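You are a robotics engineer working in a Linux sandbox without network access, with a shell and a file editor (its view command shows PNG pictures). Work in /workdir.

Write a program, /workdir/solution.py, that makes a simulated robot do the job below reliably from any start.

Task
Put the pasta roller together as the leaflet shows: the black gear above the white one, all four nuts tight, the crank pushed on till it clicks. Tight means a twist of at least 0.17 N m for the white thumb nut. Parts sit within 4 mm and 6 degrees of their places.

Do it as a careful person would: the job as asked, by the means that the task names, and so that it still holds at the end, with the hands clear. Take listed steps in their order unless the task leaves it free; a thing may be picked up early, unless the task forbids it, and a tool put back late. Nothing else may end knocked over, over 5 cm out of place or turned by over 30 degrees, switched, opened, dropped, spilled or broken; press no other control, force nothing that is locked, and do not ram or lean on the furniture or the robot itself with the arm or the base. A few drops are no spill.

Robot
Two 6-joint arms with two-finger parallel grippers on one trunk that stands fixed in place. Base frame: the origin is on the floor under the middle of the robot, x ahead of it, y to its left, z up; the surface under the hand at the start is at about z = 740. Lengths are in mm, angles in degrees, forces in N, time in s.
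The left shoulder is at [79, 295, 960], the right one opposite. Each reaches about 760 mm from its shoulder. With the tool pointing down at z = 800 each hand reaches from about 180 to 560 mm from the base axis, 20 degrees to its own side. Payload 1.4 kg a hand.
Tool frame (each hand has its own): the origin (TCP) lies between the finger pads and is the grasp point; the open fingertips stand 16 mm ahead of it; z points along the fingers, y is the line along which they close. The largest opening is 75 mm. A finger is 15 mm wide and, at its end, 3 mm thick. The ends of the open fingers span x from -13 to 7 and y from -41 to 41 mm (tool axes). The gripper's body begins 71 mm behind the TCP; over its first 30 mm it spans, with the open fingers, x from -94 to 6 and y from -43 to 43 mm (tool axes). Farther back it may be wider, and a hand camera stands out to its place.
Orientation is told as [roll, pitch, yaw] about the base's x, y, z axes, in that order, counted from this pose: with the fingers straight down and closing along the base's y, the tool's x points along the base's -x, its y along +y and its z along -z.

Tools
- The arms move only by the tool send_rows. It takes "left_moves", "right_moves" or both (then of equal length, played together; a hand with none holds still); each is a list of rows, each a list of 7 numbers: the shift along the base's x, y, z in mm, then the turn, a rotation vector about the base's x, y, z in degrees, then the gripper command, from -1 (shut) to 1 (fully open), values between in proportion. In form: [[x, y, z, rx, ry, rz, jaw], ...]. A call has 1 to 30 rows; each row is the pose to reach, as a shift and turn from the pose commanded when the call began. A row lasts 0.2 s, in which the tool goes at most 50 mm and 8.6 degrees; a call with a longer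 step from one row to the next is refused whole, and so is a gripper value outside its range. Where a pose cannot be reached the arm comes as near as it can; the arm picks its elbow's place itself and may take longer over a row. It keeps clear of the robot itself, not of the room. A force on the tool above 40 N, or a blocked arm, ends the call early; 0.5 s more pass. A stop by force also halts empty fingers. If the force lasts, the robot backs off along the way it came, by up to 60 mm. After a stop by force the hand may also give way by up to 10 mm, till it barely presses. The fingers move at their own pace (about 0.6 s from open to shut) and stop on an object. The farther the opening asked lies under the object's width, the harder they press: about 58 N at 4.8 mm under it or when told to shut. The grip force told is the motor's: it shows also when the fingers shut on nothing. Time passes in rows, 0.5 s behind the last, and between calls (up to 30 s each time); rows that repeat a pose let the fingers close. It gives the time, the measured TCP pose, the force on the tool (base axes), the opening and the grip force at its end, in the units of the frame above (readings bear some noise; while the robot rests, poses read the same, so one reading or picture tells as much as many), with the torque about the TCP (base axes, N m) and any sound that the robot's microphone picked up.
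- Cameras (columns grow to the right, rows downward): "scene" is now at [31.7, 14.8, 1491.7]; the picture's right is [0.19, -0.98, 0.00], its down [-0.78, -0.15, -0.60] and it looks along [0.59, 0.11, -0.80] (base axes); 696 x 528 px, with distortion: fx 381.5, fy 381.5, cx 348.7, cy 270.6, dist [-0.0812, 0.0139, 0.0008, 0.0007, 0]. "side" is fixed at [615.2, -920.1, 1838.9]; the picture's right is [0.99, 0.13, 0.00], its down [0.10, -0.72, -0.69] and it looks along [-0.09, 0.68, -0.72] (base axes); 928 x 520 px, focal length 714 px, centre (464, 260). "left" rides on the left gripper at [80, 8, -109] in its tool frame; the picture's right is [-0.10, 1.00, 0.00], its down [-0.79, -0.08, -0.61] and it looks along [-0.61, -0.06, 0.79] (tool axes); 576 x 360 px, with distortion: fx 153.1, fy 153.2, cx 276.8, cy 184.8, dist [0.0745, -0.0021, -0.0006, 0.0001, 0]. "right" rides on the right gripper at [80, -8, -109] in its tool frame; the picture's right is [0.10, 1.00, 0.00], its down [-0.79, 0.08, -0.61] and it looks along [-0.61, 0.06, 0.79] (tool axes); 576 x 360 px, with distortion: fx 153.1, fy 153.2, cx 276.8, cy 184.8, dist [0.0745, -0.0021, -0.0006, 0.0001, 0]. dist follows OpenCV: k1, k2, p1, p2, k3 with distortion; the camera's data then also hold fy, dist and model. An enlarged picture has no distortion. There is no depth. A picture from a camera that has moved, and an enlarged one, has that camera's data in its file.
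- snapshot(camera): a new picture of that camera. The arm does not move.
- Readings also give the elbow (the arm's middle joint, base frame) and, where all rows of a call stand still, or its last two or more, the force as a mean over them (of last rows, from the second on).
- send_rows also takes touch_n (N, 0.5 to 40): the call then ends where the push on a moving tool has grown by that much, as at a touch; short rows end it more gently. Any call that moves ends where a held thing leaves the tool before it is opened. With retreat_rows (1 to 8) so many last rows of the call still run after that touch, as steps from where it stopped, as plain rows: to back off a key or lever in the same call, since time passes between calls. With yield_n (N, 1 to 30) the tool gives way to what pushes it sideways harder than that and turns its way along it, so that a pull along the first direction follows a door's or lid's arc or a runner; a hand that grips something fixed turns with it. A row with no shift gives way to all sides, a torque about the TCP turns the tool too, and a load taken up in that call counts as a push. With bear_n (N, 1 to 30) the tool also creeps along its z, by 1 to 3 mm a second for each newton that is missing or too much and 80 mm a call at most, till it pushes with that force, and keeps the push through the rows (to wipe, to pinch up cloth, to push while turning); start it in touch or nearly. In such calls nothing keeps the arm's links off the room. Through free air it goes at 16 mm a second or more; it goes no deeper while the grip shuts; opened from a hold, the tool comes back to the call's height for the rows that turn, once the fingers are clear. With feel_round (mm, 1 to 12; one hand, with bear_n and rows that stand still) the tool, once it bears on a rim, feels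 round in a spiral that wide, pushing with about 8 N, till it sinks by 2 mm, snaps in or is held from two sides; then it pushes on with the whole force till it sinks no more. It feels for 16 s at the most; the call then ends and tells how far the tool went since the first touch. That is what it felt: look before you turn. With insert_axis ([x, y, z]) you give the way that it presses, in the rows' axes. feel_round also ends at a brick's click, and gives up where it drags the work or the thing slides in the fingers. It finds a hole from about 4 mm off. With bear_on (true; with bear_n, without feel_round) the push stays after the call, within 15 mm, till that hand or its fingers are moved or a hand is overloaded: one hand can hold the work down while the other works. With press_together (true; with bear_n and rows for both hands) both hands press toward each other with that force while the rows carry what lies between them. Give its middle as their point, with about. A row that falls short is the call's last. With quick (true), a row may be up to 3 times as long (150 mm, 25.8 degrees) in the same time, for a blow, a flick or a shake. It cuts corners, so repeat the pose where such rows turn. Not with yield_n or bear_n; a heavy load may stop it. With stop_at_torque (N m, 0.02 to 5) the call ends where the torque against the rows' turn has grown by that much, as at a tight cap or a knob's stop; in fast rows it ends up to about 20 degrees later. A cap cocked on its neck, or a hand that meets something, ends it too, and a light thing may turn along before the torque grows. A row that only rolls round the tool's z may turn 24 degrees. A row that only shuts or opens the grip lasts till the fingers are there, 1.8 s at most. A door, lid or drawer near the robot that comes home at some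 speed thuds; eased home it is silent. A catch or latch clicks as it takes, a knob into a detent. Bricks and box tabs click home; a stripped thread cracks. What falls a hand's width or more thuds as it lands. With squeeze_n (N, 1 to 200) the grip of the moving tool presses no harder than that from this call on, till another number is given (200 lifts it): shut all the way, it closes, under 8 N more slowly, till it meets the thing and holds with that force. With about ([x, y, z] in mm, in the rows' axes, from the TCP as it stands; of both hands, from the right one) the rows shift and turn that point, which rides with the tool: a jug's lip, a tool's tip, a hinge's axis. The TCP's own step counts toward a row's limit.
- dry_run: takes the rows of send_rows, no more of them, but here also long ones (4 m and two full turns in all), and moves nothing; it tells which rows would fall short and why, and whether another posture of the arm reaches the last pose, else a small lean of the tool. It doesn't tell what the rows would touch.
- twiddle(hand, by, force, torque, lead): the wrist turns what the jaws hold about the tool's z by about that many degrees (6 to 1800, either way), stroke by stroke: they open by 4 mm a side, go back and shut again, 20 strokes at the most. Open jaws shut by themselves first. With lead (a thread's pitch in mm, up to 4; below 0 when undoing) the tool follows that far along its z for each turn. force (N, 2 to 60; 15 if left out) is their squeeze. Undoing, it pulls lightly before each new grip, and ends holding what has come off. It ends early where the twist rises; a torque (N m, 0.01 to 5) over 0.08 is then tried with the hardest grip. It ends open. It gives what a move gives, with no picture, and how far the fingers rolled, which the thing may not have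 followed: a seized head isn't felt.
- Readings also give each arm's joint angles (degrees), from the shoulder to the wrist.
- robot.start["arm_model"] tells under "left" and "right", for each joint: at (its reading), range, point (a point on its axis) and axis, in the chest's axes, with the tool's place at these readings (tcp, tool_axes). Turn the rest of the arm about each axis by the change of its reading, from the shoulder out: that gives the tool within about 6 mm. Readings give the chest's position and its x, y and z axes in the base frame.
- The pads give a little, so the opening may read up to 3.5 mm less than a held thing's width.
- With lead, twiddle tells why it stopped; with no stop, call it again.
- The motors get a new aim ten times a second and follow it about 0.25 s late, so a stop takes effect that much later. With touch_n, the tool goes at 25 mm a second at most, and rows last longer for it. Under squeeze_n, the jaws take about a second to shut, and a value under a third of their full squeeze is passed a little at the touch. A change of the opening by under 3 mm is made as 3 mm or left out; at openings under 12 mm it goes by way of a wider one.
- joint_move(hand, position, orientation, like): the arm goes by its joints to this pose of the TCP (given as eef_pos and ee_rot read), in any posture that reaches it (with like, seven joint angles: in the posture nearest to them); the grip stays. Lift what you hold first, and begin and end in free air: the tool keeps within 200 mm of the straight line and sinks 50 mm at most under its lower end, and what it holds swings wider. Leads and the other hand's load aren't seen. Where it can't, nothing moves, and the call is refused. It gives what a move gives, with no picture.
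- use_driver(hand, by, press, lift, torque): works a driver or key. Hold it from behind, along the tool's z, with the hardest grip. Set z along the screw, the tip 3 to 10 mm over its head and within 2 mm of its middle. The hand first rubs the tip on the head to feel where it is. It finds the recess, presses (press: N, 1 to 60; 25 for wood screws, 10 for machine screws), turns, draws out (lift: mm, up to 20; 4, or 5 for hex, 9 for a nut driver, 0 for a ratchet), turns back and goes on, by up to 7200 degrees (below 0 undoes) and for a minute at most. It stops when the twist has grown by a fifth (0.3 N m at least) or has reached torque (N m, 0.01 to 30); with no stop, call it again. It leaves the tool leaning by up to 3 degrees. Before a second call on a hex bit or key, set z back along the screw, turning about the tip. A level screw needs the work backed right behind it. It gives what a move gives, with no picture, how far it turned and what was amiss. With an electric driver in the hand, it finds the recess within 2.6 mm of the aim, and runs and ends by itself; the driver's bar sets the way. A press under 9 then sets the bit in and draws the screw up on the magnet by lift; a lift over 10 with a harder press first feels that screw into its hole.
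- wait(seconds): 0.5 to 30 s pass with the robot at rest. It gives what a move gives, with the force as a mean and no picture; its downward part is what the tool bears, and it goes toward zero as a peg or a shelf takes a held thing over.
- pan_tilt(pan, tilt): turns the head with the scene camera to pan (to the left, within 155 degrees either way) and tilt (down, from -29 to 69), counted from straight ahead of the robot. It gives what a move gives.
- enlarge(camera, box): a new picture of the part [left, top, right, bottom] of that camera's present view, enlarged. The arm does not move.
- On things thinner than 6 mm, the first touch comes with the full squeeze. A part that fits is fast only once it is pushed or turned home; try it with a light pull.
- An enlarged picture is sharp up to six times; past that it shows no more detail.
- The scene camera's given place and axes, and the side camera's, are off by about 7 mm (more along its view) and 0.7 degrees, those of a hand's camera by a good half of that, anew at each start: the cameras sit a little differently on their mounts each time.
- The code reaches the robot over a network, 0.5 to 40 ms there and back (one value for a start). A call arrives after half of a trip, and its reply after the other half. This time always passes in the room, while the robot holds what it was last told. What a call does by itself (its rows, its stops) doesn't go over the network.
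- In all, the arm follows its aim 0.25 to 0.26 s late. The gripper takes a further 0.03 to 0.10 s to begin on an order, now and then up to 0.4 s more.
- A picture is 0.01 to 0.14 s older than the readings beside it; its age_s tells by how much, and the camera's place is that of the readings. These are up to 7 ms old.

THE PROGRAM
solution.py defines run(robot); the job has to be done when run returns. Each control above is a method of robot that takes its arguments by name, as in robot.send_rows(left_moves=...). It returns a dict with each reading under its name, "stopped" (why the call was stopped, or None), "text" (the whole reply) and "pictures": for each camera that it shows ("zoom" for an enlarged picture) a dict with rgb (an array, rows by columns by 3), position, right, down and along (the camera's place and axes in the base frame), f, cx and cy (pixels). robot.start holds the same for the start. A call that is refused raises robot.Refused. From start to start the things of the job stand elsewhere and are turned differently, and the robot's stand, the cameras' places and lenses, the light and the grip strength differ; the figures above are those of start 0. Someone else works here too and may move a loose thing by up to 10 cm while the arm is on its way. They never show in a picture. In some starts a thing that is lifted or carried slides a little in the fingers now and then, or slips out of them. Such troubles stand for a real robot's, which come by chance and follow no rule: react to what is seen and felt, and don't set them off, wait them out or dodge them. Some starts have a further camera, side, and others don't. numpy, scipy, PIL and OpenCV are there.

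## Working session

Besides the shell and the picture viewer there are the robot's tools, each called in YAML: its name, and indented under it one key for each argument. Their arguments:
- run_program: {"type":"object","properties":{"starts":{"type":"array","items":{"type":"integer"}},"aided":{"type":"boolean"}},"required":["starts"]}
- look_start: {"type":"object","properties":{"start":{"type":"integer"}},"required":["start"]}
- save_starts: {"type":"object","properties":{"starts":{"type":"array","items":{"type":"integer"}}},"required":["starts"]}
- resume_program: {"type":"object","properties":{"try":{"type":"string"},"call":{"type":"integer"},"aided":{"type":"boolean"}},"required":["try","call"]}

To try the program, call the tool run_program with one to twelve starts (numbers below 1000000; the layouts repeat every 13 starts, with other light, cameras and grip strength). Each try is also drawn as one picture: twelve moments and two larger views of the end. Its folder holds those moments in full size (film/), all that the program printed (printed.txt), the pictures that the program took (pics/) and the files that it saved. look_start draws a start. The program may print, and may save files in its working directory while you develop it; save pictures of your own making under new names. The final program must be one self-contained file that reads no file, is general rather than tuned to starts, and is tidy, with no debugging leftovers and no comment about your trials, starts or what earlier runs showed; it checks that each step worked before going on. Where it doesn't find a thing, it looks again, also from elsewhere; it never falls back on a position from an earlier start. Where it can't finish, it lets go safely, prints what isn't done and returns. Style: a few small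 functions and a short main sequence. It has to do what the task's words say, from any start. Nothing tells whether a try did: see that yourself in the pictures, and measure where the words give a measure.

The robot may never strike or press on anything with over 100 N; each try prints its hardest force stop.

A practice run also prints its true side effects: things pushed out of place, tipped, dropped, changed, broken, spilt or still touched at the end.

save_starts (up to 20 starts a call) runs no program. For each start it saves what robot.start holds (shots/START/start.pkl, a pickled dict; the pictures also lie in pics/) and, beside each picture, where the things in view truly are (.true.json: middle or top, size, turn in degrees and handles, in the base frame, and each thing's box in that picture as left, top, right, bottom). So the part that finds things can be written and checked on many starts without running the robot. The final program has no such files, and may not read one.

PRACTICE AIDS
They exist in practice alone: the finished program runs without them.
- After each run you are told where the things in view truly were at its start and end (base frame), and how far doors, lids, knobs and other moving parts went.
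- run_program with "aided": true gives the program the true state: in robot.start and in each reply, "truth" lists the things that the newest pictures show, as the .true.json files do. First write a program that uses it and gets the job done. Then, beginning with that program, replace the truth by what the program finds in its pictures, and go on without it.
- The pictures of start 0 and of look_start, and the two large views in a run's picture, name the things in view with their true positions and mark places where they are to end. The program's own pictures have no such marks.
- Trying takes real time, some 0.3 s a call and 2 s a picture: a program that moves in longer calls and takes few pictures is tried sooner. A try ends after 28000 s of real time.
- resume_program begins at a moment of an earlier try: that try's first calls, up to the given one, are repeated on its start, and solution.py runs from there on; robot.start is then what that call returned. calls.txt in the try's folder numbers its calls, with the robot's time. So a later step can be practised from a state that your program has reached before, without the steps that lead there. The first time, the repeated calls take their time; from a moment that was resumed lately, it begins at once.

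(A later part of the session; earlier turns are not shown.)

```bash
cd /workdir && cat src/a_kin.py src/b_shape.py src/zdev.py; cat t_flip.py; cat t_drop.py; cat ed.py
```

```text
"""Puts the pasta roller together, in the order of the leaflet.

The head's camera finds the parts by their edges. The hands' cameras measure where each hand truly is and how
a part sits in it. Lengths are in mm and angles in degrees; a pose is a 4 x 4 matrix.
"""
from collections import namedtuple
from contextlib import suppress
from functools import cached_property, lru_cache, partial
from itertools import combinations, product

import cv2
import numpy as np
from scipy.linalg import block_diag
from scipy.ndimage import maximum_filter
from scipy.spatial import ConvexHull
from scipy.spatial.transform import Rotation

X, Y, Z = np.eye(3)
SIGNS = (-1, 1)
TABLE_Z = 740


class Setback(Exception):
    """A step did not work, and may be tried again."""


# ---------------------------------------------------------------- poses

def turn(vector):
    return cv2.Rodrigues(np.radians(np.asarray(vector, float)))[0]


def turn_of(matrix):
    return Rotation.from_matrix(matrix[:3, :3]).as_rotvec(degrees=True)


def pose(place=(0, 0, 0), axes=np.eye(3)):
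    result = np.eye(4)
    result[:3, :3], result[:3, 3] = axes, place
    return result


def turned(vector):
    return pose(axes=turn(vector))


def inverse(a):
    return pose(-a[:3, :3].T @ a[:3, 3], a[:3, :3].T)


def apply(a, points):
    return np.asarray(points, float) @ a[:3, :3].T + a[:3, 3]


def difference(a, b):
    """Shift and turn that lead from pose a to pose b, in the axes of a."""
    step = inverse(a) @ b
    return np.r_[step[:3, 3], turn_of(step)]


def nudged(a, step):
    return a @ pose(step[:3], turn(step[3:]))


def length(v):
    return np.linalg.norm(v, axis=-1)


def unit(v):
    return v / np.maximum(length(v), 1e-9)[..., None]


def stride(a, b):
    """How far two poses are apart, where a degree counts as 5.8 mm."""
    step = difference(a, b)
    return max(length(step[:3]), 5.8 * length(step[3:]))


def between(a, b, step):
    """Poses on the straight way from a to b, without a."""
    count = int(stride(a, b) / step) + 1
    return [nudged(a, difference(a, b) * k / count) for k in range(1, count + 1)]


# ---------------------------------------------------------------- an arm's kinematics, from its shoulder

DOWN = np.diag([-1.0, 1.0, -1.0])
UPPER_ARM, FOREARM, WRIST, HAND = 264.0, np.array([245.0, 0, 60]), 74.0, np.array([44.0, 0, 166.3])
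JOINT_RANGE = np.array([[-100, -60, 25.3, -87, -87, -117], [100, 117, 174, 87, 87, 117]])


def joints_for(tools):
    """Joint angles that give these tool poses, or come as near as the arm is long."""
    axes = tools[..., :3, :3] @ DOWN
    x, y, z = np.moveaxis(tools[..., :3, 3] - tools[..., :3, :3] @ HAND, -1, 0)
    swing = np.arctan2(y, x)
    cos, sin = np.cos(swing)[..., None], np.sin(swing)[..., None]
    outward, sideways = cos * axes[..., 0, :] + sin * axes[..., 1, :], cos * axes[..., 1, :] - sin * axes[..., 0, :]
    pitch = np.arctan2(outward[..., 2], axes[..., 2, 2])
    out, up, fore = np.hypot(x, y) - 20 + WRIST * np.sin(pitch), z + WRIST * np.cos(pitch), length(FOREARM)
    cosine = np.clip((out ** 2 + up ** 2 - UPPER_ARM ** 2 - fore ** 2) / (2 * UPPER_ARM * fore), -1, 0.98)
    bend = np.arccos(cosine)
    shoulder = np.arctan2(out, up) - np.arctan2(fore * np.sin(bend), UPPER_ARM + fore * cosine)
    elbow = bend + np.arctan2(FOREARM[2], FOREARM[0])
    lean, roll = -np.arcsin(np.clip(sideways[..., 2], -1, 1)), np.arctan2(sideways[..., 0], sideways[..., 1])
    return np.degrees(np.stack([swing, shoulder, elbow, pitch - shoulder - elbow + np.pi, lean, roll], -1))


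def chain(q):
    """The tool's pose, and a point and the direction of each joint's axis."""
    links = [(0 * Z, Z, q[0]), (20 * X, Y, q[1]), (UPPER_ARM * Z, Y, q[2] - 90),
             (FOREARM, Y, q[3] - 90), (-WRIST * Z, X, q[4]), (0 * Z, Z, q[5])]
    at, points, axes = np.eye(4), [], []
    for offset, axis, angle in links:
        at = at @ pose(offset, turn(axis * angle))
        points.append(at[:3, 3])
        axes.append(at[:3, :3] @ axis)
    return at @ pose(DOWN @ HAND, DOWN), np.array(points), np.array(axes)


def raised(q, rise):
    """Joint angles with the hand so much higher, drawn in and tilted as far as the arm needs that."""
    tool, outward = chain(q)[0], turn(q[0] * Z) @ X
    tries = joints_for(np.array([pose(max(rise, 0) * Z - back * outward) @ tool for back in range(0, 150, 3)]))
    return np.clip(tries[(tries[:, 2] > min(q[2], 40) - 0.1).argmax()], *JOINT_RANGE)


# ---------------------------------------------------------------- shapes and bodies

def spokes(axis, count):
    angles = np.linspace(0, 2 * np.pi, count, endpoint=False)[:, None]
    return np.cos(angles) * np.roll(axis, 1) + np.sin(angles) * np.roll(axis, 2)


class Shape:
    """A union of convex solids, with points sampled along its edges."""

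    def __init__(self, step):
        self.step, self.solids, self.corners = step, [], []
        self.samples = []  # rows: point, direction, radius (on the axis of something round), 1 on a hole's rim

    def line(self, a, b, radius=0.0):
        a, b = np.asarray(a, float), np.asarray(b, float)
        count = int(length(b - a) / self.step + 0.44)
        for share in (np.arange(count) + 0.5) / max(count, 1):
            for way in SIGNS if radius else (1,):
                self.samples.append([*(a + share * (b - a)), *(way * unit(b - a)), radius, 0])

    def ring(self, centre, axis, radius, hole=False):
        for spoke in spokes(axis, max(12, int(6.3 * radius / self.step))):
            self.samples.append([*(centre + radius * spoke), *np.cross(axis, spoke), 0, hole])

    def hull(self, points):
        self.corners.append(np.asarray(points, float))
        self.solids.append(np.unique(ConvexHull(points).equations.round(5), axis=0))

    def loft(self, near, far, rims=(0, 1)):
        """The solid between two outlines."""
        outlines = np.array([near, far], float)
        self.hull(np.vstack(outlines))
        for k in range(len(near)):
            self.line(*outlines[:, k])
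            for rim in rims:
                self.line(outlines[rim, k - 1], outlines[rim, k])

    def box(self, xs, ys, zs):
        self.loft(*[[(xs[i], ys[j], z) for i, j in ((0, 0), (0, 1), (1, 1), (1, 0))] for z in zs])
        return self

    def soft_box(self, xs, ys, zs, radius):
        """A box with rounded edges."""
        core = np.array(list(product(*[(min(span) + radius, max(span) - radius) for span in (xs, ys, zs)])))
        bulges = unit(np.array([v for v in product((-1.0, 0, 1), repeat=3) if 0 < np.abs(v).sum() < 3]))
        self.hull((core[:, None] + radius * bulges).reshape(-1, 3))
        for a, b in combinations(core, 2):
            if np.count_nonzero(a - b) == 1:
                self.line(a, b, radius)
        return self

    def rod(self, centre, axis, ends, radius, outlined=True):
        a, b = (np.asarray(centre, float) + end * axis for end in ends)
        rim = radius * spokes(axis, 20 if radius > 6.3 else 12)
        self.hull(np.r_[a + rim, b + rim])
        if outlined:
            self.line(a, b, radius)
            self.ring(a, axis, radius)
            self.ring(b, axis, radius)
        return self

    def finish(self):
        self.planes, self.vertices = np.vstack(self.solids), np.vstack(self.corners)
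        self.firsts = np.cumsum([0] + [len(solid) for solid in self.solids[:-1]])
        self.samples = np.array(self.samples).reshape(-1, 8)
        self.half = np.ptp(self.vertices, axis=0) / 2
        self.middle = self.vertices.min(0) + self.half
        skin = np.vstack([self.vertices] + [self.edges(np.array(eye))[0] for eye in product((-1e6, 1e3, 1e6), repeat=3)])
        self.skin = skin[np.unique(skin // 3, axis=0, return_index=True)[1]]
        return self

    def edges(self, eye):
        """Edge points and their directions, as seen from this eye."""
        points, directions, radii = self.samples[:, :3], self.samples[:, 3:6], self.samples[:, 6:7]
        across = eye - points
        across -= directions * (across * directions).sum(1, keepdims=True)
        sine = np.clip(radii / np.maximum(length(across), 1e-6)[:, None], 0, 1)
        across = unit(across)
        return points + radii * (sine * across + np.sqrt(1 - sine ** 2) * np.cross(directions, across)), directions

    def distance(self, points):
        """At least how far points lie outside the shape; below 0 inside."""
        result = (np.abs(points - self.middle) - self.half).max(1)
        near = result < 60
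        heights = points[near] @ self.planes[:, :3].T + self.planes[:, 3]
        result[near] = np.maximum.reduceat(heights, self.firsts, axis=1).min(1)
        return result

    def cast(self, eye, rays, margin=0.0):
        """How far each ray goes till it meets the shape (grown by the margin), and the normal there."""
        reach, normals = np.full(len(rays), np.inf), np.zeros((len(rays), 3))
        for solid in self.solids:
            slope = solid[:, :3] @ rays.T
            slope[np.abs(slope) < 1e-9] = 1e-9
            crossing = (margin - solid[:, :3] @ eye - solid[:, 3])[:, None] / slope
            entering = np.where(slope < 0, crossing, 0)
            enter = entering.max(0)
            hit = np.flatnonzero((enter < np.where(slope > 0, crossing, np.inf).min(0)) & (enter < reach))
            reach[hit], normals[hit] = enter[hit], solid[entering[:, hit].argmax(0), :3]
        return reach, normals


class Body:
    """A shape at a pose, which is counted from its carrier if it has one."""

    def __init__(self, shape, at, carrier=None, name=""):
        self.shape, self.local, self.carrier, self.name = shape, at, carrier, name

    @property
    def pose(self):
        return self.local if self.carrier is None else self.carrier.pose @ self.local

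    @property
    def middle(self):
        return apply(self.pose, self.shape.middle)

    @property
    def vertices(self):
        return apply(self.pose, self.shape.vertices)

    def put_on(self, carrier):
        at = self.pose
        self.carrier, self.local = carrier, at if carrier is None else inverse(carrier.pose) @ at

    def rides_on(self, other):
        return self is other or (self.carrier is not None and self.carrier.rides_on(other))


def clearance(bodies, others):
    """About how near the bodies come to the others, up to 20 mm; below 0 where they overlap."""
    least = 20
    for pair in product(bodies, others):
        for a, b in (pair, pair[::-1]):
            to_a = inverse(a.pose) @ b.pose
            if (np.abs(apply(to_a, b.shape.middle) - a.shape.middle)
                    - a.shape.half - np.abs(to_a[:3, :3]) @ b.shape.half).max() > least:
                break
            least = min(least, a.shape.distance(apply(to_a, b.shape.skin)).min())
    return least


# ================================================================ dev harness
import pickle as _pk, json as _js, os as _os, time as _tm, traceback as _tb, re as _re
np.set_printoptions(precision=2, suppress=True, linewidth=220)
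_F = open('log.txt', 'w'); _S = dict(calls=0, t=0, n=0, truth=None)
_os.makedirs('v', exist_ok=True)
def log(*a): print('%d %.0fs' % (_S['calls'], _S['t']), *a, file=_F, flush=True)
class _Robot:
    def __init__(s, r): s._r = r; s.start = r.start; s.Refused = r.Refused
    def __getattr__(s, n):
        f = getattr(s._r, n)
        def g(**k):
            try: r = f(**k)
            except s._r.Refused as e:
                log('REFUSED', n, str(e)[:300]); raise
            _S['calls'] += 1; _S['t'] = r.get('time_s', _S['t'])
            if k.get('camera') == 'scene': _pk.dump(list(r['pictures'].values())[0], open('v/scene%04d.pic' % _S['calls'], 'wb'))
            if r.get('truth'): _S['truth'] = r['truth']
            extra = [l for l in r['text'].split('\n') if l.strip() and not _re.match(r'(left|right)(_| joints allow)|time_s|chest|head pan|stops so far', l)]
            if extra and n not in ('enlarge', 'snapshot'): log('TEXT', n, ' | '.join(extra)[:400])
            return r
        return g
_SH = [k.shape for k in KINDS.values()] + FINGERS + [PALM, MOTOR, CAMERA_MOUNT] + [b.shape for b in FURNITURE] + [CRADLE]
class _P(_pk.Pickler):
    def persistent_id(s, o):
        if isinstance(o, _Robot): return 'robot'
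        if isinstance(o, Shape) and o in _SH: return _SH.index(o)
        if isinstance(o, type) and globals().get(o.__name__) is o and o.__name__ in ('Job', 'Arm', 'Bench', 'Body', 'View', 'Grip', 'Move', 'Shape', 'Berth', 'Seat'): return o.__name__
def _load(path, robot):
    class U(_pk.Unpickler):
        def persistent_load(s, i): return robot if i == 'robot' else _SH[i] if isinstance(i, int) else globals()[i]
    return U(open(path, 'rb')).load()
def _wrap(cls, name):
    def deco(f):
        old = getattr(cls, name) if cls else globals()[name]
        new = lambda *a, **k: f(old, *a, **k)
        setattr(cls, name, new) if cls else globals().__setitem__(name, new)
    return deco
def _draw(fit):
    v = fit.views[0]
    if not hasattr(v, '_im'):
        _S['n'] += 1; v._n = _S['calls']; v._im = v.image.astype(np.uint8)
    for o in fit.outlines:
        for p, k in zip(o.pixels(), o.match(1.0)[1]):
            cv2.circle(v._im, tuple(np.round(p * 16).astype(int)), 6, (0, 255, 0) if k > 0.4 else (255, 0, 255), -1, cv2.LINE_AA, 4)
    cv2.imwrite('v/%d.jpg' % v._n, v._im[..., ::-1])
@_wrap(Fit, 'seek')
def _(old, s, *a):
    cam = s.views[0].camera.name
    if cam != 'scene' and _CFG.get('fits'):
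        _P(open('v/%d_%s.pkl' % (_S['calls'], s.seen[0].name.split(' ')[-1]), 'wb')).dump((s.views, s.seen, s.others, s.loose, s.stiffness))
    t = _tm.process_time(); r = old(s, *a)
    if cam != 'scene':
        _draw(s); log('  fit', cam, s.seen[0].name, 'f%.0f score %.2f/%.2f' % (s.views[0].f, s.score(s.seen[0]), s.score()), *[difference(p, b.local) for p, b in zip(s.priors, s.loose)], 'cpu %.1f' % (_tm.process_time() - t))
    return r
@_wrap(Arm, 'play')
def _(old, s, stops, *a, **k):
    q0 = s.q; r = old(s, stops, *a, **k); T = s.tool_at(stops[-1])
    log('  go', s.name[0], len(stops), T[:3, 3].round(0), 'err', (s.tool.pose - T)[:3, 3].round(1), 'dq', s.q - stops[-1], 'sd', s.sides.round(0), 'w', s.width, 'F', np.round(s.reply[s.name + '_contact_force']), 'M', s.reply[s.name + '_moment'][2])
    _MOV.append((s.name, q0, np.array(stops), s.q, s.sides, s.aim, s.held and s.held.name, k.get('push', a[0] if a else None), s.read, np.r_[s.reply[s.name + '_contact_force'], s.reply[s.name + '_moment']]))
    return r
@_wrap(Job, 'tighten')
def _(old, s, b):
    if 'nuts' not in _CFG or [x.place for x in SEATS].index(b.seat.place) % 4 == _S['start'] % 4: old(s, b)
@_wrap(Bench, 'candidate')
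def _(old, s, *a):
    r = old(s, *a); r[1].sc = r[0]; return r
def park(job):
    job.withdraw()
    job.robot.wait(seconds=2); job.bench.area(job.frame.middle, 150)
@_wrap(Arm, 'grip')
def _(old, s, w, **k):
    old(s, w, **k); log('  grip', s.name[0], round(w, 1), s.width, s.reply[s.name + '_finger_force'])
@_wrap(Job, 'take')
def _(old, s, m):
    part = m.part
    log(' plan', part.name, part.middle.round(0), m and (m.arm.name, m.grip.width, m.grip.tool[:3, 3], m.grip.tool[:3, 2], 'q', m.arm.joints_at(part.pose @ m.grip.tool).round(), 'to', m.goal[:3, 3].round(0), m.arm.joints_at(m.goal @ m.grip.tool).round()), 'cost %.0f' % m.cost, 'cpu %.0f' % _tm.process_time())
    old(s, m)
@_wrap(Bench, 'find')
def _(old, s, name, *a, **k):
    r = old(s, name, *a, **k); log(' found', name, *[np.r_[b.middle, turn_of(b.pose), 100 * b.sc].round(0) for b in r]); return r
@_wrap(Setback, '__init__')
def _(old, s, *a):
    log('SETBACK', *a); Exception.__init__(s, *a)
_MOV = []
def steps(job):
    return [partial(job.persist, job.get_bearings), partial(job.persist, job.fetch_frame), *[partial(job.assemble, seat) for seat in SEATS], partial(park, job)]
def run(robot):
    global _CFG
    _CFG = _js.loads(_CONFIG); robot = _Robot(robot); first = 0
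    start = _re.search(r'start(\d+)', _os.getcwd()).group(1)
    _S['start'] = int(start)
    if 'from' in _CFG:
        run_no, first = _CFG['from'].get(start) if isinstance(_CFG['from'], dict) else _CFG['from']
        job, _S['calls'] = _load('/workdir/runs/%03d_start%s/ck%d.pkl' % (run_no, start, first), robot)
    else:
        job = Job(robot)
    try:
        for k in _CFG.get('steps', {}).get(start) or range(first, min(len(steps(job)), _CFG.get('to', 99))):
            log('STEP', k)
            try:
                globals()[k](job) if isinstance(k, str) else steps(job)[k]()
            except Setback:
                if not _CFG.get('skip'): raise
                for a in job.arms: job.clear_hand(a)
            if not isinstance(k, str):
                _P(open('ck%d.pkl' % (k + 1), 'wb')).dump((job, _S['calls'])); log('CK', k + 1)
    except Exception:
        log(_tb.format_exc()); print(_tb.format_exc()[-300:])
    finally:
        _pk.dump(_MOV, open('mov.pkl', 'wb'))
@_wrap(Job, 'insert')
def _(old, s, b):
    _S['b'] = b; old(s, b)
def _gap(s, w='GAP'):
    b = _S.get('b')
    if b and (s is None or s.held is b.part):
        log('    ' + w, b.gap() + (w != 'GAP') * b.seat.depth * Z, turn_of(b.part.pose @ inverse(b.goal.pose)) @ b.outward(np.eye(3)))
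@_wrap(Arm, 'play')
def _(old, s, *a, **k):
    old(s, *a, **k); _gap(s)
@_wrap(Job, 'look')
def _(old, s, arm, *a, **k):
    r = old(s, arm, *a, **k); _gap(arm); return r
from ck import *
R={}
def own(o,other):
    o.search(5); w=o.match(1.0)[1]
    far=length(o.pixels()[:,None]-other.pixels()).min(1)>1.3*o.view.scale(o.body.middle)
    return w[far]
for p in sorted(glob.glob('runs/02[01]_*/v/*_block.pkl')+glob.glob('runs/02[01]_*/v/*_nut.pkl'))[int(sys.argv[1])::2]:
    f=fitof(p); b=f.seen[0]
    if len(f.loose)<2: continue
    f.seek(); v=f.views[0]
    if f.score(b)<0.4: continue
    others=[o for o in f.others if o is not b]; sc=[]
    c=Body(b.shape,b.pose@pose(b.shape.middle,turn(180*X))@pose(-b.shape.middle))
    A,B=[Fit([v],[x],{x:lying(x,1,2,2)},others).refine((2,1)).outlines[0] for x in (b,c)]
    a,bb=own(A,B),own(B,A)
    R.setdefault(b.name,[]).append((round(a.mean()-bb.mean(),2),'%.2f*%d %.2f*%d'%(a.mean(),len(a),bb.mean(),len(bb)),p[14:-4].split('_')[0].replace('/v/',':')))
for k,v in R.items(): v.sort(); print(k,len(v),[(float(a),b,c) for a,b,c in v[:6]],v[len(v)//2][:2])
from ck import *
job,_=unp('runs/021_start28/ck9.pkl'); b=job.bench
blk=[t for t in b.all('block') if not t.carrier][0]; b.things.remove(blk)
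S=[]; old=Bench.candidate
def cand(self,view,*a):
    r=old(self,view,*a); S.append(r); return r
Bench.candidate=cand
ims=[]; P=np.array([388,-300,744.])
for p in sorted(glob.glob('runs/021_start28/v/scene0*.pic')):
    n=int(p[-8:-4])
    if not (287<=n<=291 or 320<=n<=330): continue
    v=View(pickle.load(open(p,'rb')),b.whole.camera)
    if v.shows(around(P,30)[::2]).all():
        S.clear(); b.find('block',[Area(v,P,40)],2,True); S.sort(key=lambda r:-r[0])
        print(n,round(v.scale(P),2),[(round(float(s),2),x.pose[2,:3].round().astype(int).tolist(),x.pose[:2,2].round(1).tolist()) for s,x in S[:6]])
        x=S[0][1]; ims+=[crop(v,x,[],4),crop(v,x,[Outline(v,x)],4)]
side(ims)
def sub(f,*pairs):
    p='/workdir/src/'+f; s=open(p).read()
    for a,b in zip(pairs[::2],pairs[1::2]):
        assert s.count(a)==1,(f,s.count(a),a)
        s=s.replace(a,b)
    open(p,'w').write(s)
def fn(f,name,new):
    """replace a def (function or method) by name"""
    import re
    p='/workdir/src/'+f; s=open(p).read()
    m=list(re.finditer(r'^( *)def '+name+r'\(',s,re.M)); assert len(m)==1,(name,len(m)); m=m[0]
    n=len(m.group(1)); e=re.compile(r'\n\n+ {0,%d}\S'%n).search(s,m.end()); end=e.start() if e else len(s.rstrip('\n'))
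    open(p,'w').write(s[:m.start()]+new.strip('\n')+s[end:] if new else s[:m.start()].rstrip('\n')+s[end:])
```

```bash
cd /workdir && cat ck.py; cat lg; cat sm; grep -n "STEP" runs/021_start30/log.txt | tail -8; awk '/STEP 15/,/STEP 16/' runs/021_start30/log.txt | cut -c1-200 | tail -40
```

```text
from dev import *
import dev
_SH = [k.shape for k in KINDS.values()] + FINGERS + [PALM, MOTOR, CAMERA_MOUNT] + [b.shape for b in FURNITURE] + [CRADLE]
def unp(path, robot=None):
    class U(pickle.Unpickler):
        def persistent_load(s, i): return robot if i == 'robot' else _SH[i] if isinstance(i, int) else getattr(dev,i)
    return U(open(path, 'rb')).load()
def pic(path):
    d=json.load(open(path+'.json')); d['rgb']=cv2.imread(path+'.png')[...,::-1]; return d
def fitof(path):
    views,seen,others,loose,st=unp(path); C=np.linalg.inv(st)
    return Fit(views,seen,{b:C[6*i:6*i+6,6*i:6*i+6] for i,b in enumerate(loose)},others[len(seen):])
def crop(view,body,outs=(),scale=3,b=12):
    p=view.project(body.vertices); lo=np.maximum(p.min(0)-b,0).astype(int); hi=(p.max(0)+b).astype(int)
    return draw(view,outs,scale)[lo[1]*scale:hi[1]*scale,lo[0]*scale:hi[0]*scale]
def side(ims,path='pics/m.png'):
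    h=max(i.shape[0] for i in ims); cv2.imwrite(path,np.hstack([np.pad(i,((0,h-i.shape[0]),(0,4),(0,0))) for i in ims])[...,::-1])
#!/bin/bash
# lg run start from to [grep -v pattern]
f=runs/$(printf %03d $1)_start$2/log.txt
awk -v a=$3 -v b=$4 '$1+0>=a && $1+0<=b' $f | sed -e 's/array//g' -e 's/ sd \[[^]]*\]//' -e 's/ cpu [0-9.]*//' -e 's/  */ /g' -e 's/\[ /[/g' -e 's/\. / /g' -e 's/\.\]/]/g' -e 's/[(),]//g' -e 's/ \]/]/g' | grep -v -E "${5:-zzzz}" | sed -E "s/ dq \[[^]]*\]/${DQ:-}/" | cut -c1-${W:-170}
#!/bin/bash
# sm run [starts]: summary of setbacks
r=$(printf %03d $1); shift
for d in ${@:-$(ls -d runs/${r}_* | sed 's/.*start//' | sort -n)}; do echo "== $d"; grep -E "STEP|SETBACK|TWIST|heard|REFUSED|Error" runs/${r}_start$d/log.txt | sed -e 's/ TEXT [a-z_]* / /' -e 's/| stops so far.*//' -e 's/; the commanded.*//' | awk '/STEP/{s=$4; t=$1; next} {printf "[%s@%s] %s\n", s, t, substr($0,1,110)}'; done
331:297 589s STEP 11
364:326 640s STEP 12
393:350 687s STEP 13
518:452 876s STEP 14
624:545 1060s STEP 15
670:581 1117s STEP 16
761:660 1266s STEP 17
829:698 1355s STEP 18
552 1076s   grip r 0 22.6 51.1
553 1082s   go r 24 [373.   8. 911.] err [-0.2 -0.6 -3.8] dq [-0.28 -0.09  0.91 -0.91  0.67  0.01] sd [ 1.  1.  1. -1.  1.  1.] w 22.6 F [-0. -0.  2.] M -0.04
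555 1083s   fit right frame f402 score 0.80/0.68 [ 0.86  0.19 -0.06 -0.01 -0.21  0.04] [-0.34 -0.35 -0.    0.   -0.    0.02] cpu 0.5
555 1083s     GAP [ 1.34  0.41 10.48] [-0.61  0.65 -0.33]
555 1083s   fit right nut f402 score 0.68/0.68 [-0.14 -0.04 -1.28 -3.45  0.27 -0.01] cpu 0.0
555 1083s   fit right nut f402 score 0.70/0.70 [-0.19  0.38 -1.9  -3.5   0.28 -0.01] cpu 0.0
556 1086s   go r 9 [374.   8. 903.] err [ 1.1 -1.4 -3.6] dq [-0.41  0.12  0.58 -0.66  0.45 -0.05] sd [-1.  1.  1. -1.  1.  1.] w 22.6 F [1. 0. 1.] M -0.01
556 1086s     GAP [1.37 0.86 1.43] [-0.34  0.29 -0.46]
557 1087s   go r 4 [373.   8. 895.] err [ 1.6 -1.9 -2.9] dq [-0.51 -0.1   0.77 -0.83  0.49  0.09] sd [ 1.  1.  1. -1. -1.  0.] w 22.6 F [0. 0. 1.] M -0.02
557 1087s     GAP [ 0.98  0.82 -5.88] [-0.24  0.46 -0.42]
558 1088s   go r 3 [373.   8. 892.] err [ 0.9 -1.4 -1.9] dq [-0.43  0.02  0.33 -0.33  0.56  0.01] sd [ 1.  1. -1.  1. -1. -1.] w 22.6 F [-1. -1.  6.] M 0.04
558 1088s     GAP [ 0.5   0.12 -7.84] [-0.41  0.38 -0.42]
561 1092s   go r 4 [378.   5. 911.] err [ 2.9 -1.1 -1.3] dq [-0.38 -0.33  0.86 -1.2  -0.03 -0.  ] sd [-1. -1. -1.  1. -1.  1.] w 29.6 F [-1. -0. -2.] M 0.02
562 1094s   go r 11 [372.  13. 930.] err [ 1.7 -1.4 -4.1] dq [-0.57 -0.22  1.18 -1.27  0.72  0.21] sd [ 1.  1. -1.  1. -1. -1.] w 29.6 F [-2. -3. -1.] M 0.07
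564 1095s   fit right frame f415 score 0.83/0.68 [-0.24 -0.44 -0.37  0.02  0.16  0.03] [ 0.4  -0.02 -0.   -0.    0.    0.04] cpu 0.5
564 1095s   fit right nut f415 score 0.75/0.75 [-0.18 -1.08  0.8  -1.55  0.43 -0.13] cpu 0.0
564 1095s CONFIRM nut 0.75 4 [-0.18 -1.08  0.8  -1.55  0.43 -0.13] False
565 1099s   go r 12 [372.   8. 917.] err [ 2.  -1.8 -4.5] dq [-0.48 -0.03  1.06 -1.23  0.3   0.13] sd [-1.  1.  1. -1. -1.  1.] w 34.7 F [-0.  1.  2.] M -0.02
567 1100s   fit right frame f397 score 0.78/0.67 [-0.04  0.27 -0.36 -0.1  -0.04  0.  ] [-0.24  0.13 -0.    0.    0.    0.03] cpu 0.4
568 1102s   go r 7 [372.   8. 885.] err [ 1.4 -1.9 -3.5] dq [-0.44 -0.05  0.87 -0.99  0.34  0.02] sd [ 1.  1.  1. -1. -1. -1.] w 34.7 F [1. 0. 2.] M 0.05
569 1105s   go r 8 [371.  10. 888.] err [ 1.1 -2.  -3.9] dq [-0.38  0.01  0.85 -0.96  0.29 -0.24] sd [ 1.  1.  1. -1. -1. -1.] w 34.7 F [ 0. -2.  0.] M 0.03
570 1106s   go r 3 [372.   8. 885.] err [ 0.3 -1.  -4.1] dq [-0.19  0.21  0.58 -0.73  0.26 -0.33] sd [ 1.  1. -1.  1. -1.  1.] w 34.7 F [-1. -1. -1.] M -0.01
571 1107s   grip r 0 22.6 45.0
572 1108s TEXT send_rows stopped in row 3 (right hand): the torque grew by the amount asked; the commanded pose is now the measured one
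572 1108s SETBACK stopped in row 3 (right hand): the torque grew by the amount asked; the commanded pose is now the measured one
573 1108s   grip r 0 22.2 44.3
573 1108s TWIST 6 0.05 110.2 110.2 22.2
574 1109s   go r 1 [371.   9. 882.] err [-0.8 -0.1 -0.6] dq [-0.05 -0.54  0.97 -0.64  0.22  1.4 ] sd [ 1.  1. -1.  1.  1. -1.] w 22.2 F [-2. -3.  1.] M 0.18
574 1109s TWIST 12 0.18 105.5 103.7 22.2
575 1110s   go r 1 [371.   9. 882.] err [-0.7 -0.1 -0.4] dq [-0.05 -0.69  1.2  -0.6   0.14  2.89] sd [ 1.  1. -1.  1. -1. -1.] w 22.6 F [-3. -6.  0.] M 0.55
575 1110s TWIST 18 0.55 100.8 97.5 22.6
575 1110s TWIST 24 0.55 100.8 97.5 22.6
577 1112s   grip r 35 34.3 0.0
578 1113s   go r 4 [372.  10. 908.] err [-0.7 -0.3 -1.4] dq [ 0.01 -0.63  1.33 -1.22  0.12 -0.06] sd [ 1. -1. -1.  1. -1. -1.] w 34.3 F [-1. -0. -2.] M 0.01
579 1116s   go r 10 [372.  12. 930.] err [-2.1  0.8 -5.5] dq [-0.02 -0.49  1.92 -1.78  0.8   0.03] sd [ 1.  1. -1.  1.  1.  1.] w 34.3 F [-2. -4. -2.] M -0.09
581 1117s   fit right frame f404 score 0.84/0.65 [ 0.17 -0.44  0.17 -0.03  0.12 -0.02] [ 0.21 -0.26  0.   -0.    0.   -0.08] cpu 0.4
581 1117s   fit right nut f404 score 0.75/0.75 [ 0.04 -0.77  5.86 -1.01 -0.32 -0.01] cpu 0.0
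581 1117s CONFIRM nut 0.75 21 [ 0.04 -0.77  5.86 -1.01 -0.32 -0.01] False
581 1117s CK 16
581 1117s STEP 16
```

```bash
cd /workdir && cat t_mv.py; cat dev.py | head -30; cat build.py
```

```text
from ck import *
for d in sorted(glob.glob('runs/02[01]_*')):
    M=pickle.load(open(d+'/mov.pkl','rb'))
    for h in ('left','right'):
        R=[m for m in M if m[0]==h and not m[6] and (m[7] is None or not np.any(m[7])) and len(m[2])>3]
        out=[]
        for j in (1,2,3):
            # lag = aim - read, by side
            A=np.array([(m[4][j],m[5][j]-m[8][j],m[3][j]-m[2][-1][j]) for m in R if abs(m[2][-1][j]-m[2][-4][j])>0.5])
            p,n=A[A[:,0]>.9],A[A[:,0]<-.9]
            out.append('J%d lag %+.2f(%.2f) %+.2f(%.2f) dq %+.2f %+.2f'%(j+1,p[:,1].mean(),p[:,1].std(),n[:,1].mean(),n[:,1].std(),p[:,2].mean(),n[:,2].mean()))
        T=[m for m in M if m[0]==h and len(m[2])==12 and m[2][-1][5]>100 and m[1][5]<-50]
        ez=[(chain(m[3])[0]-chain(m[2][-1])[0])[2,3] for m in T]
        print(d[-2:],h[0],' | '.join(out),'| ez %.1f %.1f..%.1f'%(np.mean(ez),min(ez),max(ez)) if ez else '')
import pickle,glob,time,json,os,sys
for f in sorted(glob.glob('/workdir/src/[a-y]_*.py')): exec(compile(open(f).read(),f,'exec'))
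from mont import montage
np.set_printoptions(precision=2,suppress=True,linewidth=170)
def rd(r,h): return pose(r[h+'_eef_pos'], Rotation.from_euler('xyz',r[h+'_ee_rot'],degrees=True).as_matrix()@DOWN)
def load(n,s='*'): return pickle.load(open(glob.glob(f'/workdir/runs/{n:03d}_start{s}/log.pkl')[0],'rb'))
def draw(view,outs,scale=1):
    im=cv2.resize(view.image.astype(np.uint8),None,fx=scale,fy=scale,interpolation=cv2.INTER_CUBIC)
    for o in outs:
        if o.view is not view or not len(o.points): continue
        o.search(4); g,w=o.match(1.0)
        for p,k in zip(o.pixels(),w):
            cv2.circle(im,tuple(np.round(((p+0.5)*scale-0.5)*16).astype(int)),int(10*max(1,scale*.8)),(0,255,0) if k>0.4 else (255,0,255),-1,cv2.LINE_AA,4)
    return im
def truth_bodies(things):
    out=[]
    for t in things:
        n=t['name']; c=np.array(t['centre']); y=t['yaw']
        k=[k for k,w in (('frame','frame'),('tray','tray'),('feed table','feed'),('block','block'),('white roller','white-g'),('black roller','black-g'),('bridge','bridge'),('nut','nut'),('crank','crank')) if w in n][0]
        if 'roller' in k: T=pose(c,turn((y-90)*Z))@pose([5 if k[0]=='w' else -4,0,0])
        else: T=pose([c[0],c[1],t['foot_top_z'][0]],turn(y*Z))
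        out.append(Body(KINDS[k].shape,T,name=k))
    return out
def start_truth(s):
    T={}
    for f in glob.glob(f'/workdir/shots/{s%13}/pics/*.true.json'):
        for t in json.load(open(f))['things']: T[(t['name'],tuple(t['centre']))]=t
    return truth_bodies(T.values())
import sys,glob,os
src=''.join(open(f).read() for f in sorted(glob.glob('/workdir/src/[a-y]_*.py')))
if len(sys.argv)>1:
    src+='\n_CONFIG=%r\n'%sys.argv[1]+open('/workdir/src/zdev.py').read()
    if os.path.exists('/workdir/src/zexp.py'): src+=open('/workdir/src/zexp.py').read()
compile(src,'s','exec'); open('/workdir/solution.py','w').write(src); print(src.count('\n'),'lines')
```

```bash
cd /workdir && python t_mv.py
```

```text
24 l J2 lag +0.80(0.32) -0.47(0.39) dq +0.11 -0.05 | J3 lag +0.26(0.45) -0.69(0.44) dq +0.31 +0.15 | J4 lag +0.56(0.29) -0.32(0.38) dq -0.13 -0.08 | ez -1.6 -2.5..-0.9
24 r J2 lag +0.83(0.36) -0.52(0.41) dq +0.06 -0.21 | J3 lag -0.03(0.74) -1.01(0.73) dq +0.49 +0.52 | J4 lag +0.55(0.49) +0.11(0.57) dq -0.27 -0.36 | ez -0.4 -1.3..1.0
25 l J2 lag +0.85(0.50) -0.49(0.60) dq +0.15 -0.20 | J3 lag +0.39(0.71) -0.67(0.49) dq +0.18 +0.12 | J4 lag +0.23(0.27) -0.37(0.74) dq +0.16 +0.02 | ez -0.5 -1.6..0.8
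25 r J2 lag +0.65(0.30) -0.64(0.38) dq +0.27 -0.08 | J3 lag +0.21(0.66) -0.35(0.82) dq +0.25 -0.13 | J4 lag +0.44(0.45) -0.18(0.68) dq -0.08 -0.15 | ez -0.5 -1.4..0.2
26 l J2 lag +0.81(0.36) -0.46(0.30) dq +0.06 -0.16 | J3 lag +0.28(0.45) -0.50(0.69) dq +0.25 -0.06 | J4 lag +0.36(0.38) -0.31(0.34) dq +0.02 -0.02 | ez 0.1 -1.0..1.3
26 r J2 lag +0.58(0.59) -0.85(0.26) dq +0.44 +0.05 | J3 lag +0.54(0.71) -0.51(0.82) dq +0.03 -0.08 | J4 lag +0.37(0.41) -0.26(0.70) dq -0.04 -0.07 | ez -0.7 -2.0..0.2
29 l J2 lag +0.83(0.44) -0.44(0.43) dq +0.14 -0.22 | J3 lag +0.16(0.54) -0.61(0.54) dq +0.38 +0.10 | J4 lag +0.33(0.41) -0.29(0.40) dq +0.03 -0.02 | ez 0.3 -1.2..1.3
29 r J2 lag +0.60(0.43) -0.70(0.38) dq +0.28 +0.04 | J3 lag +0.51(0.69) -0.62(0.63) dq +0.10 +0.06 | J4 lag +0.46(0.45) -0.26(0.64) dq -0.01 -0.16 | ez -2.0 -3.5..-0.9
27 l J2 lag +0.88(0.42) -0.42(0.47) dq +0.02 -0.19 | J3 lag +0.10(0.73) -0.74(0.45) dq +0.50 +0.17 | J4 lag +0.43(0.32) -0.20(0.50) dq -0.02 -0.18 | ez -0.8 -2.1..0.9
27 r J2 lag +0.69(0.45) -0.66(0.45) dq +0.22 -0.05 | J3 lag +0.21(0.71) -0.69(0.57) dq +0.34 +0.19 | J4 lag +0.43(0.31) -0.14(0.43) dq -0.11 -0.13 | ez -2.1 -3.5..-0.5
28 l J2 lag +0.81(0.24) -0.78(0.30) dq +0.18 +0.14 | J3 lag +0.50(0.60) -0.56(0.50) dq +0.06 -0.03 | J4 lag +0.19(0.37) -0.37(0.45) dq +0.22 +0.02 
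28 r J2 lag +0.85(0.26) -0.71(0.41) dq +0.04 +0.10 | J3 lag +0.41(0.58) -0.23(0.41) dq -0.01 -0.28 | J4 lag +0.27(0.42) -0.40(0.36) dq +0.02 +0.12 
30 l J2 lag +0.70(0.28) -0.58(0.34) dq +0.21 -0.03 | J3 lag +0.38(0.43) -0.51(0.25) dq +0.14 +0.02 | J4 lag +0.38(0.20) -0.41(0.29) dq +0.09 -0.02 | ez -0.3 -1.1..0.5
30 r J2 lag +0.94(0.35) -0.68(0.31) dq +0.03 -0.11 | J3 lag +0.05(0.67) -0.61(0.65) dq +0.37 +0.18 | J4 lag +0.52(0.48) +0.13(0.73) dq -0.24 -0.38 | ez 1.1 0.6..1.5
31 l J2 lag +0.75(0.37) -0.39(0.50) dq +0.18 -0.23 | J3 lag +0.29(0.63) -0.73(0.29) dq +0.26 +0.20 | J4 lag +0.44(0.20) -0.29(0.50) dq -0.01 -0.09 | ez -0.4 -1.4..0.5
31 r J2 lag +0.66(0.32) -0.77(0.32) dq +0.21 +0.10 | J3 lag +0.49(0.50) -0.59(0.49) dq +0.13 +0.02 | J4 lag +0.49(0.31) -0.39(0.38) dq -0.07 -0.00 | ez -1.4 -2.9..-0.2
32 l J2 lag +0.72(0.34) -0.43(0.43) dq +0.14 -0.14 | J3 lag +0.19(0.49) -0.55(0.62) dq +0.36 +0.01 | J4 lag +0.28(0.24) -0.24(0.31) dq +0.07 -0.06 | ez -0.6 -1.7..0.7
32 r J2 lag +0.80(0.74) -0.32(0.52) dq -0.15 -0.26 | J3 lag -0.07(1.26) -1.30(1.22) dq +0.78 +0.60 | J4 lag +0.68(0.84) +0.02(0.98) dq -0.19 -0.49 | ez -2.6 -4.8..-1.7
33 l J2 lag +0.83(0.27) -0.64(0.18) dq +0.05 +0.11 | J3 lag +0.48(0.35) -0.77(0.45) dq +0.16 +0.13 | J4 lag +0.44(0.20) -0.34(0.31) dq +0.01 -0.07 | ez -1.7 -2.4..-0.9
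33 r J2 lag +0.75(0.46) -0.28(0.46) dq +0.05 -0.38 | J3 lag -0.11(0.97) -0.82(0.70) dq +0.60 +0.34 | J4 lag +0.53(0.41) +0.04(0.73) dq -0.19 -0.33 | ez -1.3 -2.1..-0.4
34 l J2 lag +0.74(0.32) -0.47(0.53) dq +0.12 -0.07 | J3 lag +0.26(0.63) -0.51(0.28) dq +0.34 -0.04 | J4 lag +0.36(0.25) -0.32(0.44) dq +0.07 -0.08 | ez -1.4 -2.5..0.3
34 r J2 lag +0.96(0.58) -0.60(0.35) dq -0.02 -0.15 | J3 lag +0.09(0.96) -0.79(0.86) dq +0.49 +0.20 | J4 lag +0.51(0.51) -0.03(0.79) dq -0.18 -0.27 | ez 1.0 0.5..2.3
35 l J2 lag +0.70(0.40) -0.60(0.32) dq +0.16 +0.02 | J3 lag +0.42(0.57) -0.61(0.32) dq +0.15 +0.03 | J4 lag +0.23(0.29) -0.26(0.37) dq +0.14 -0.08 | ez -1.2 -2.7..-0.0
35 r J2 lag +0.63(0.49) -0.69(0.40) dq +0.15 +0.09 | J3 lag +0.23(0.64) -0.61(1.14) dq +0.27 +0.10 | J4 lag +0.64(0.55) -0.28(0.70) dq -0.20 -0.16 | ez -4.3 -5.9..-2.7
```

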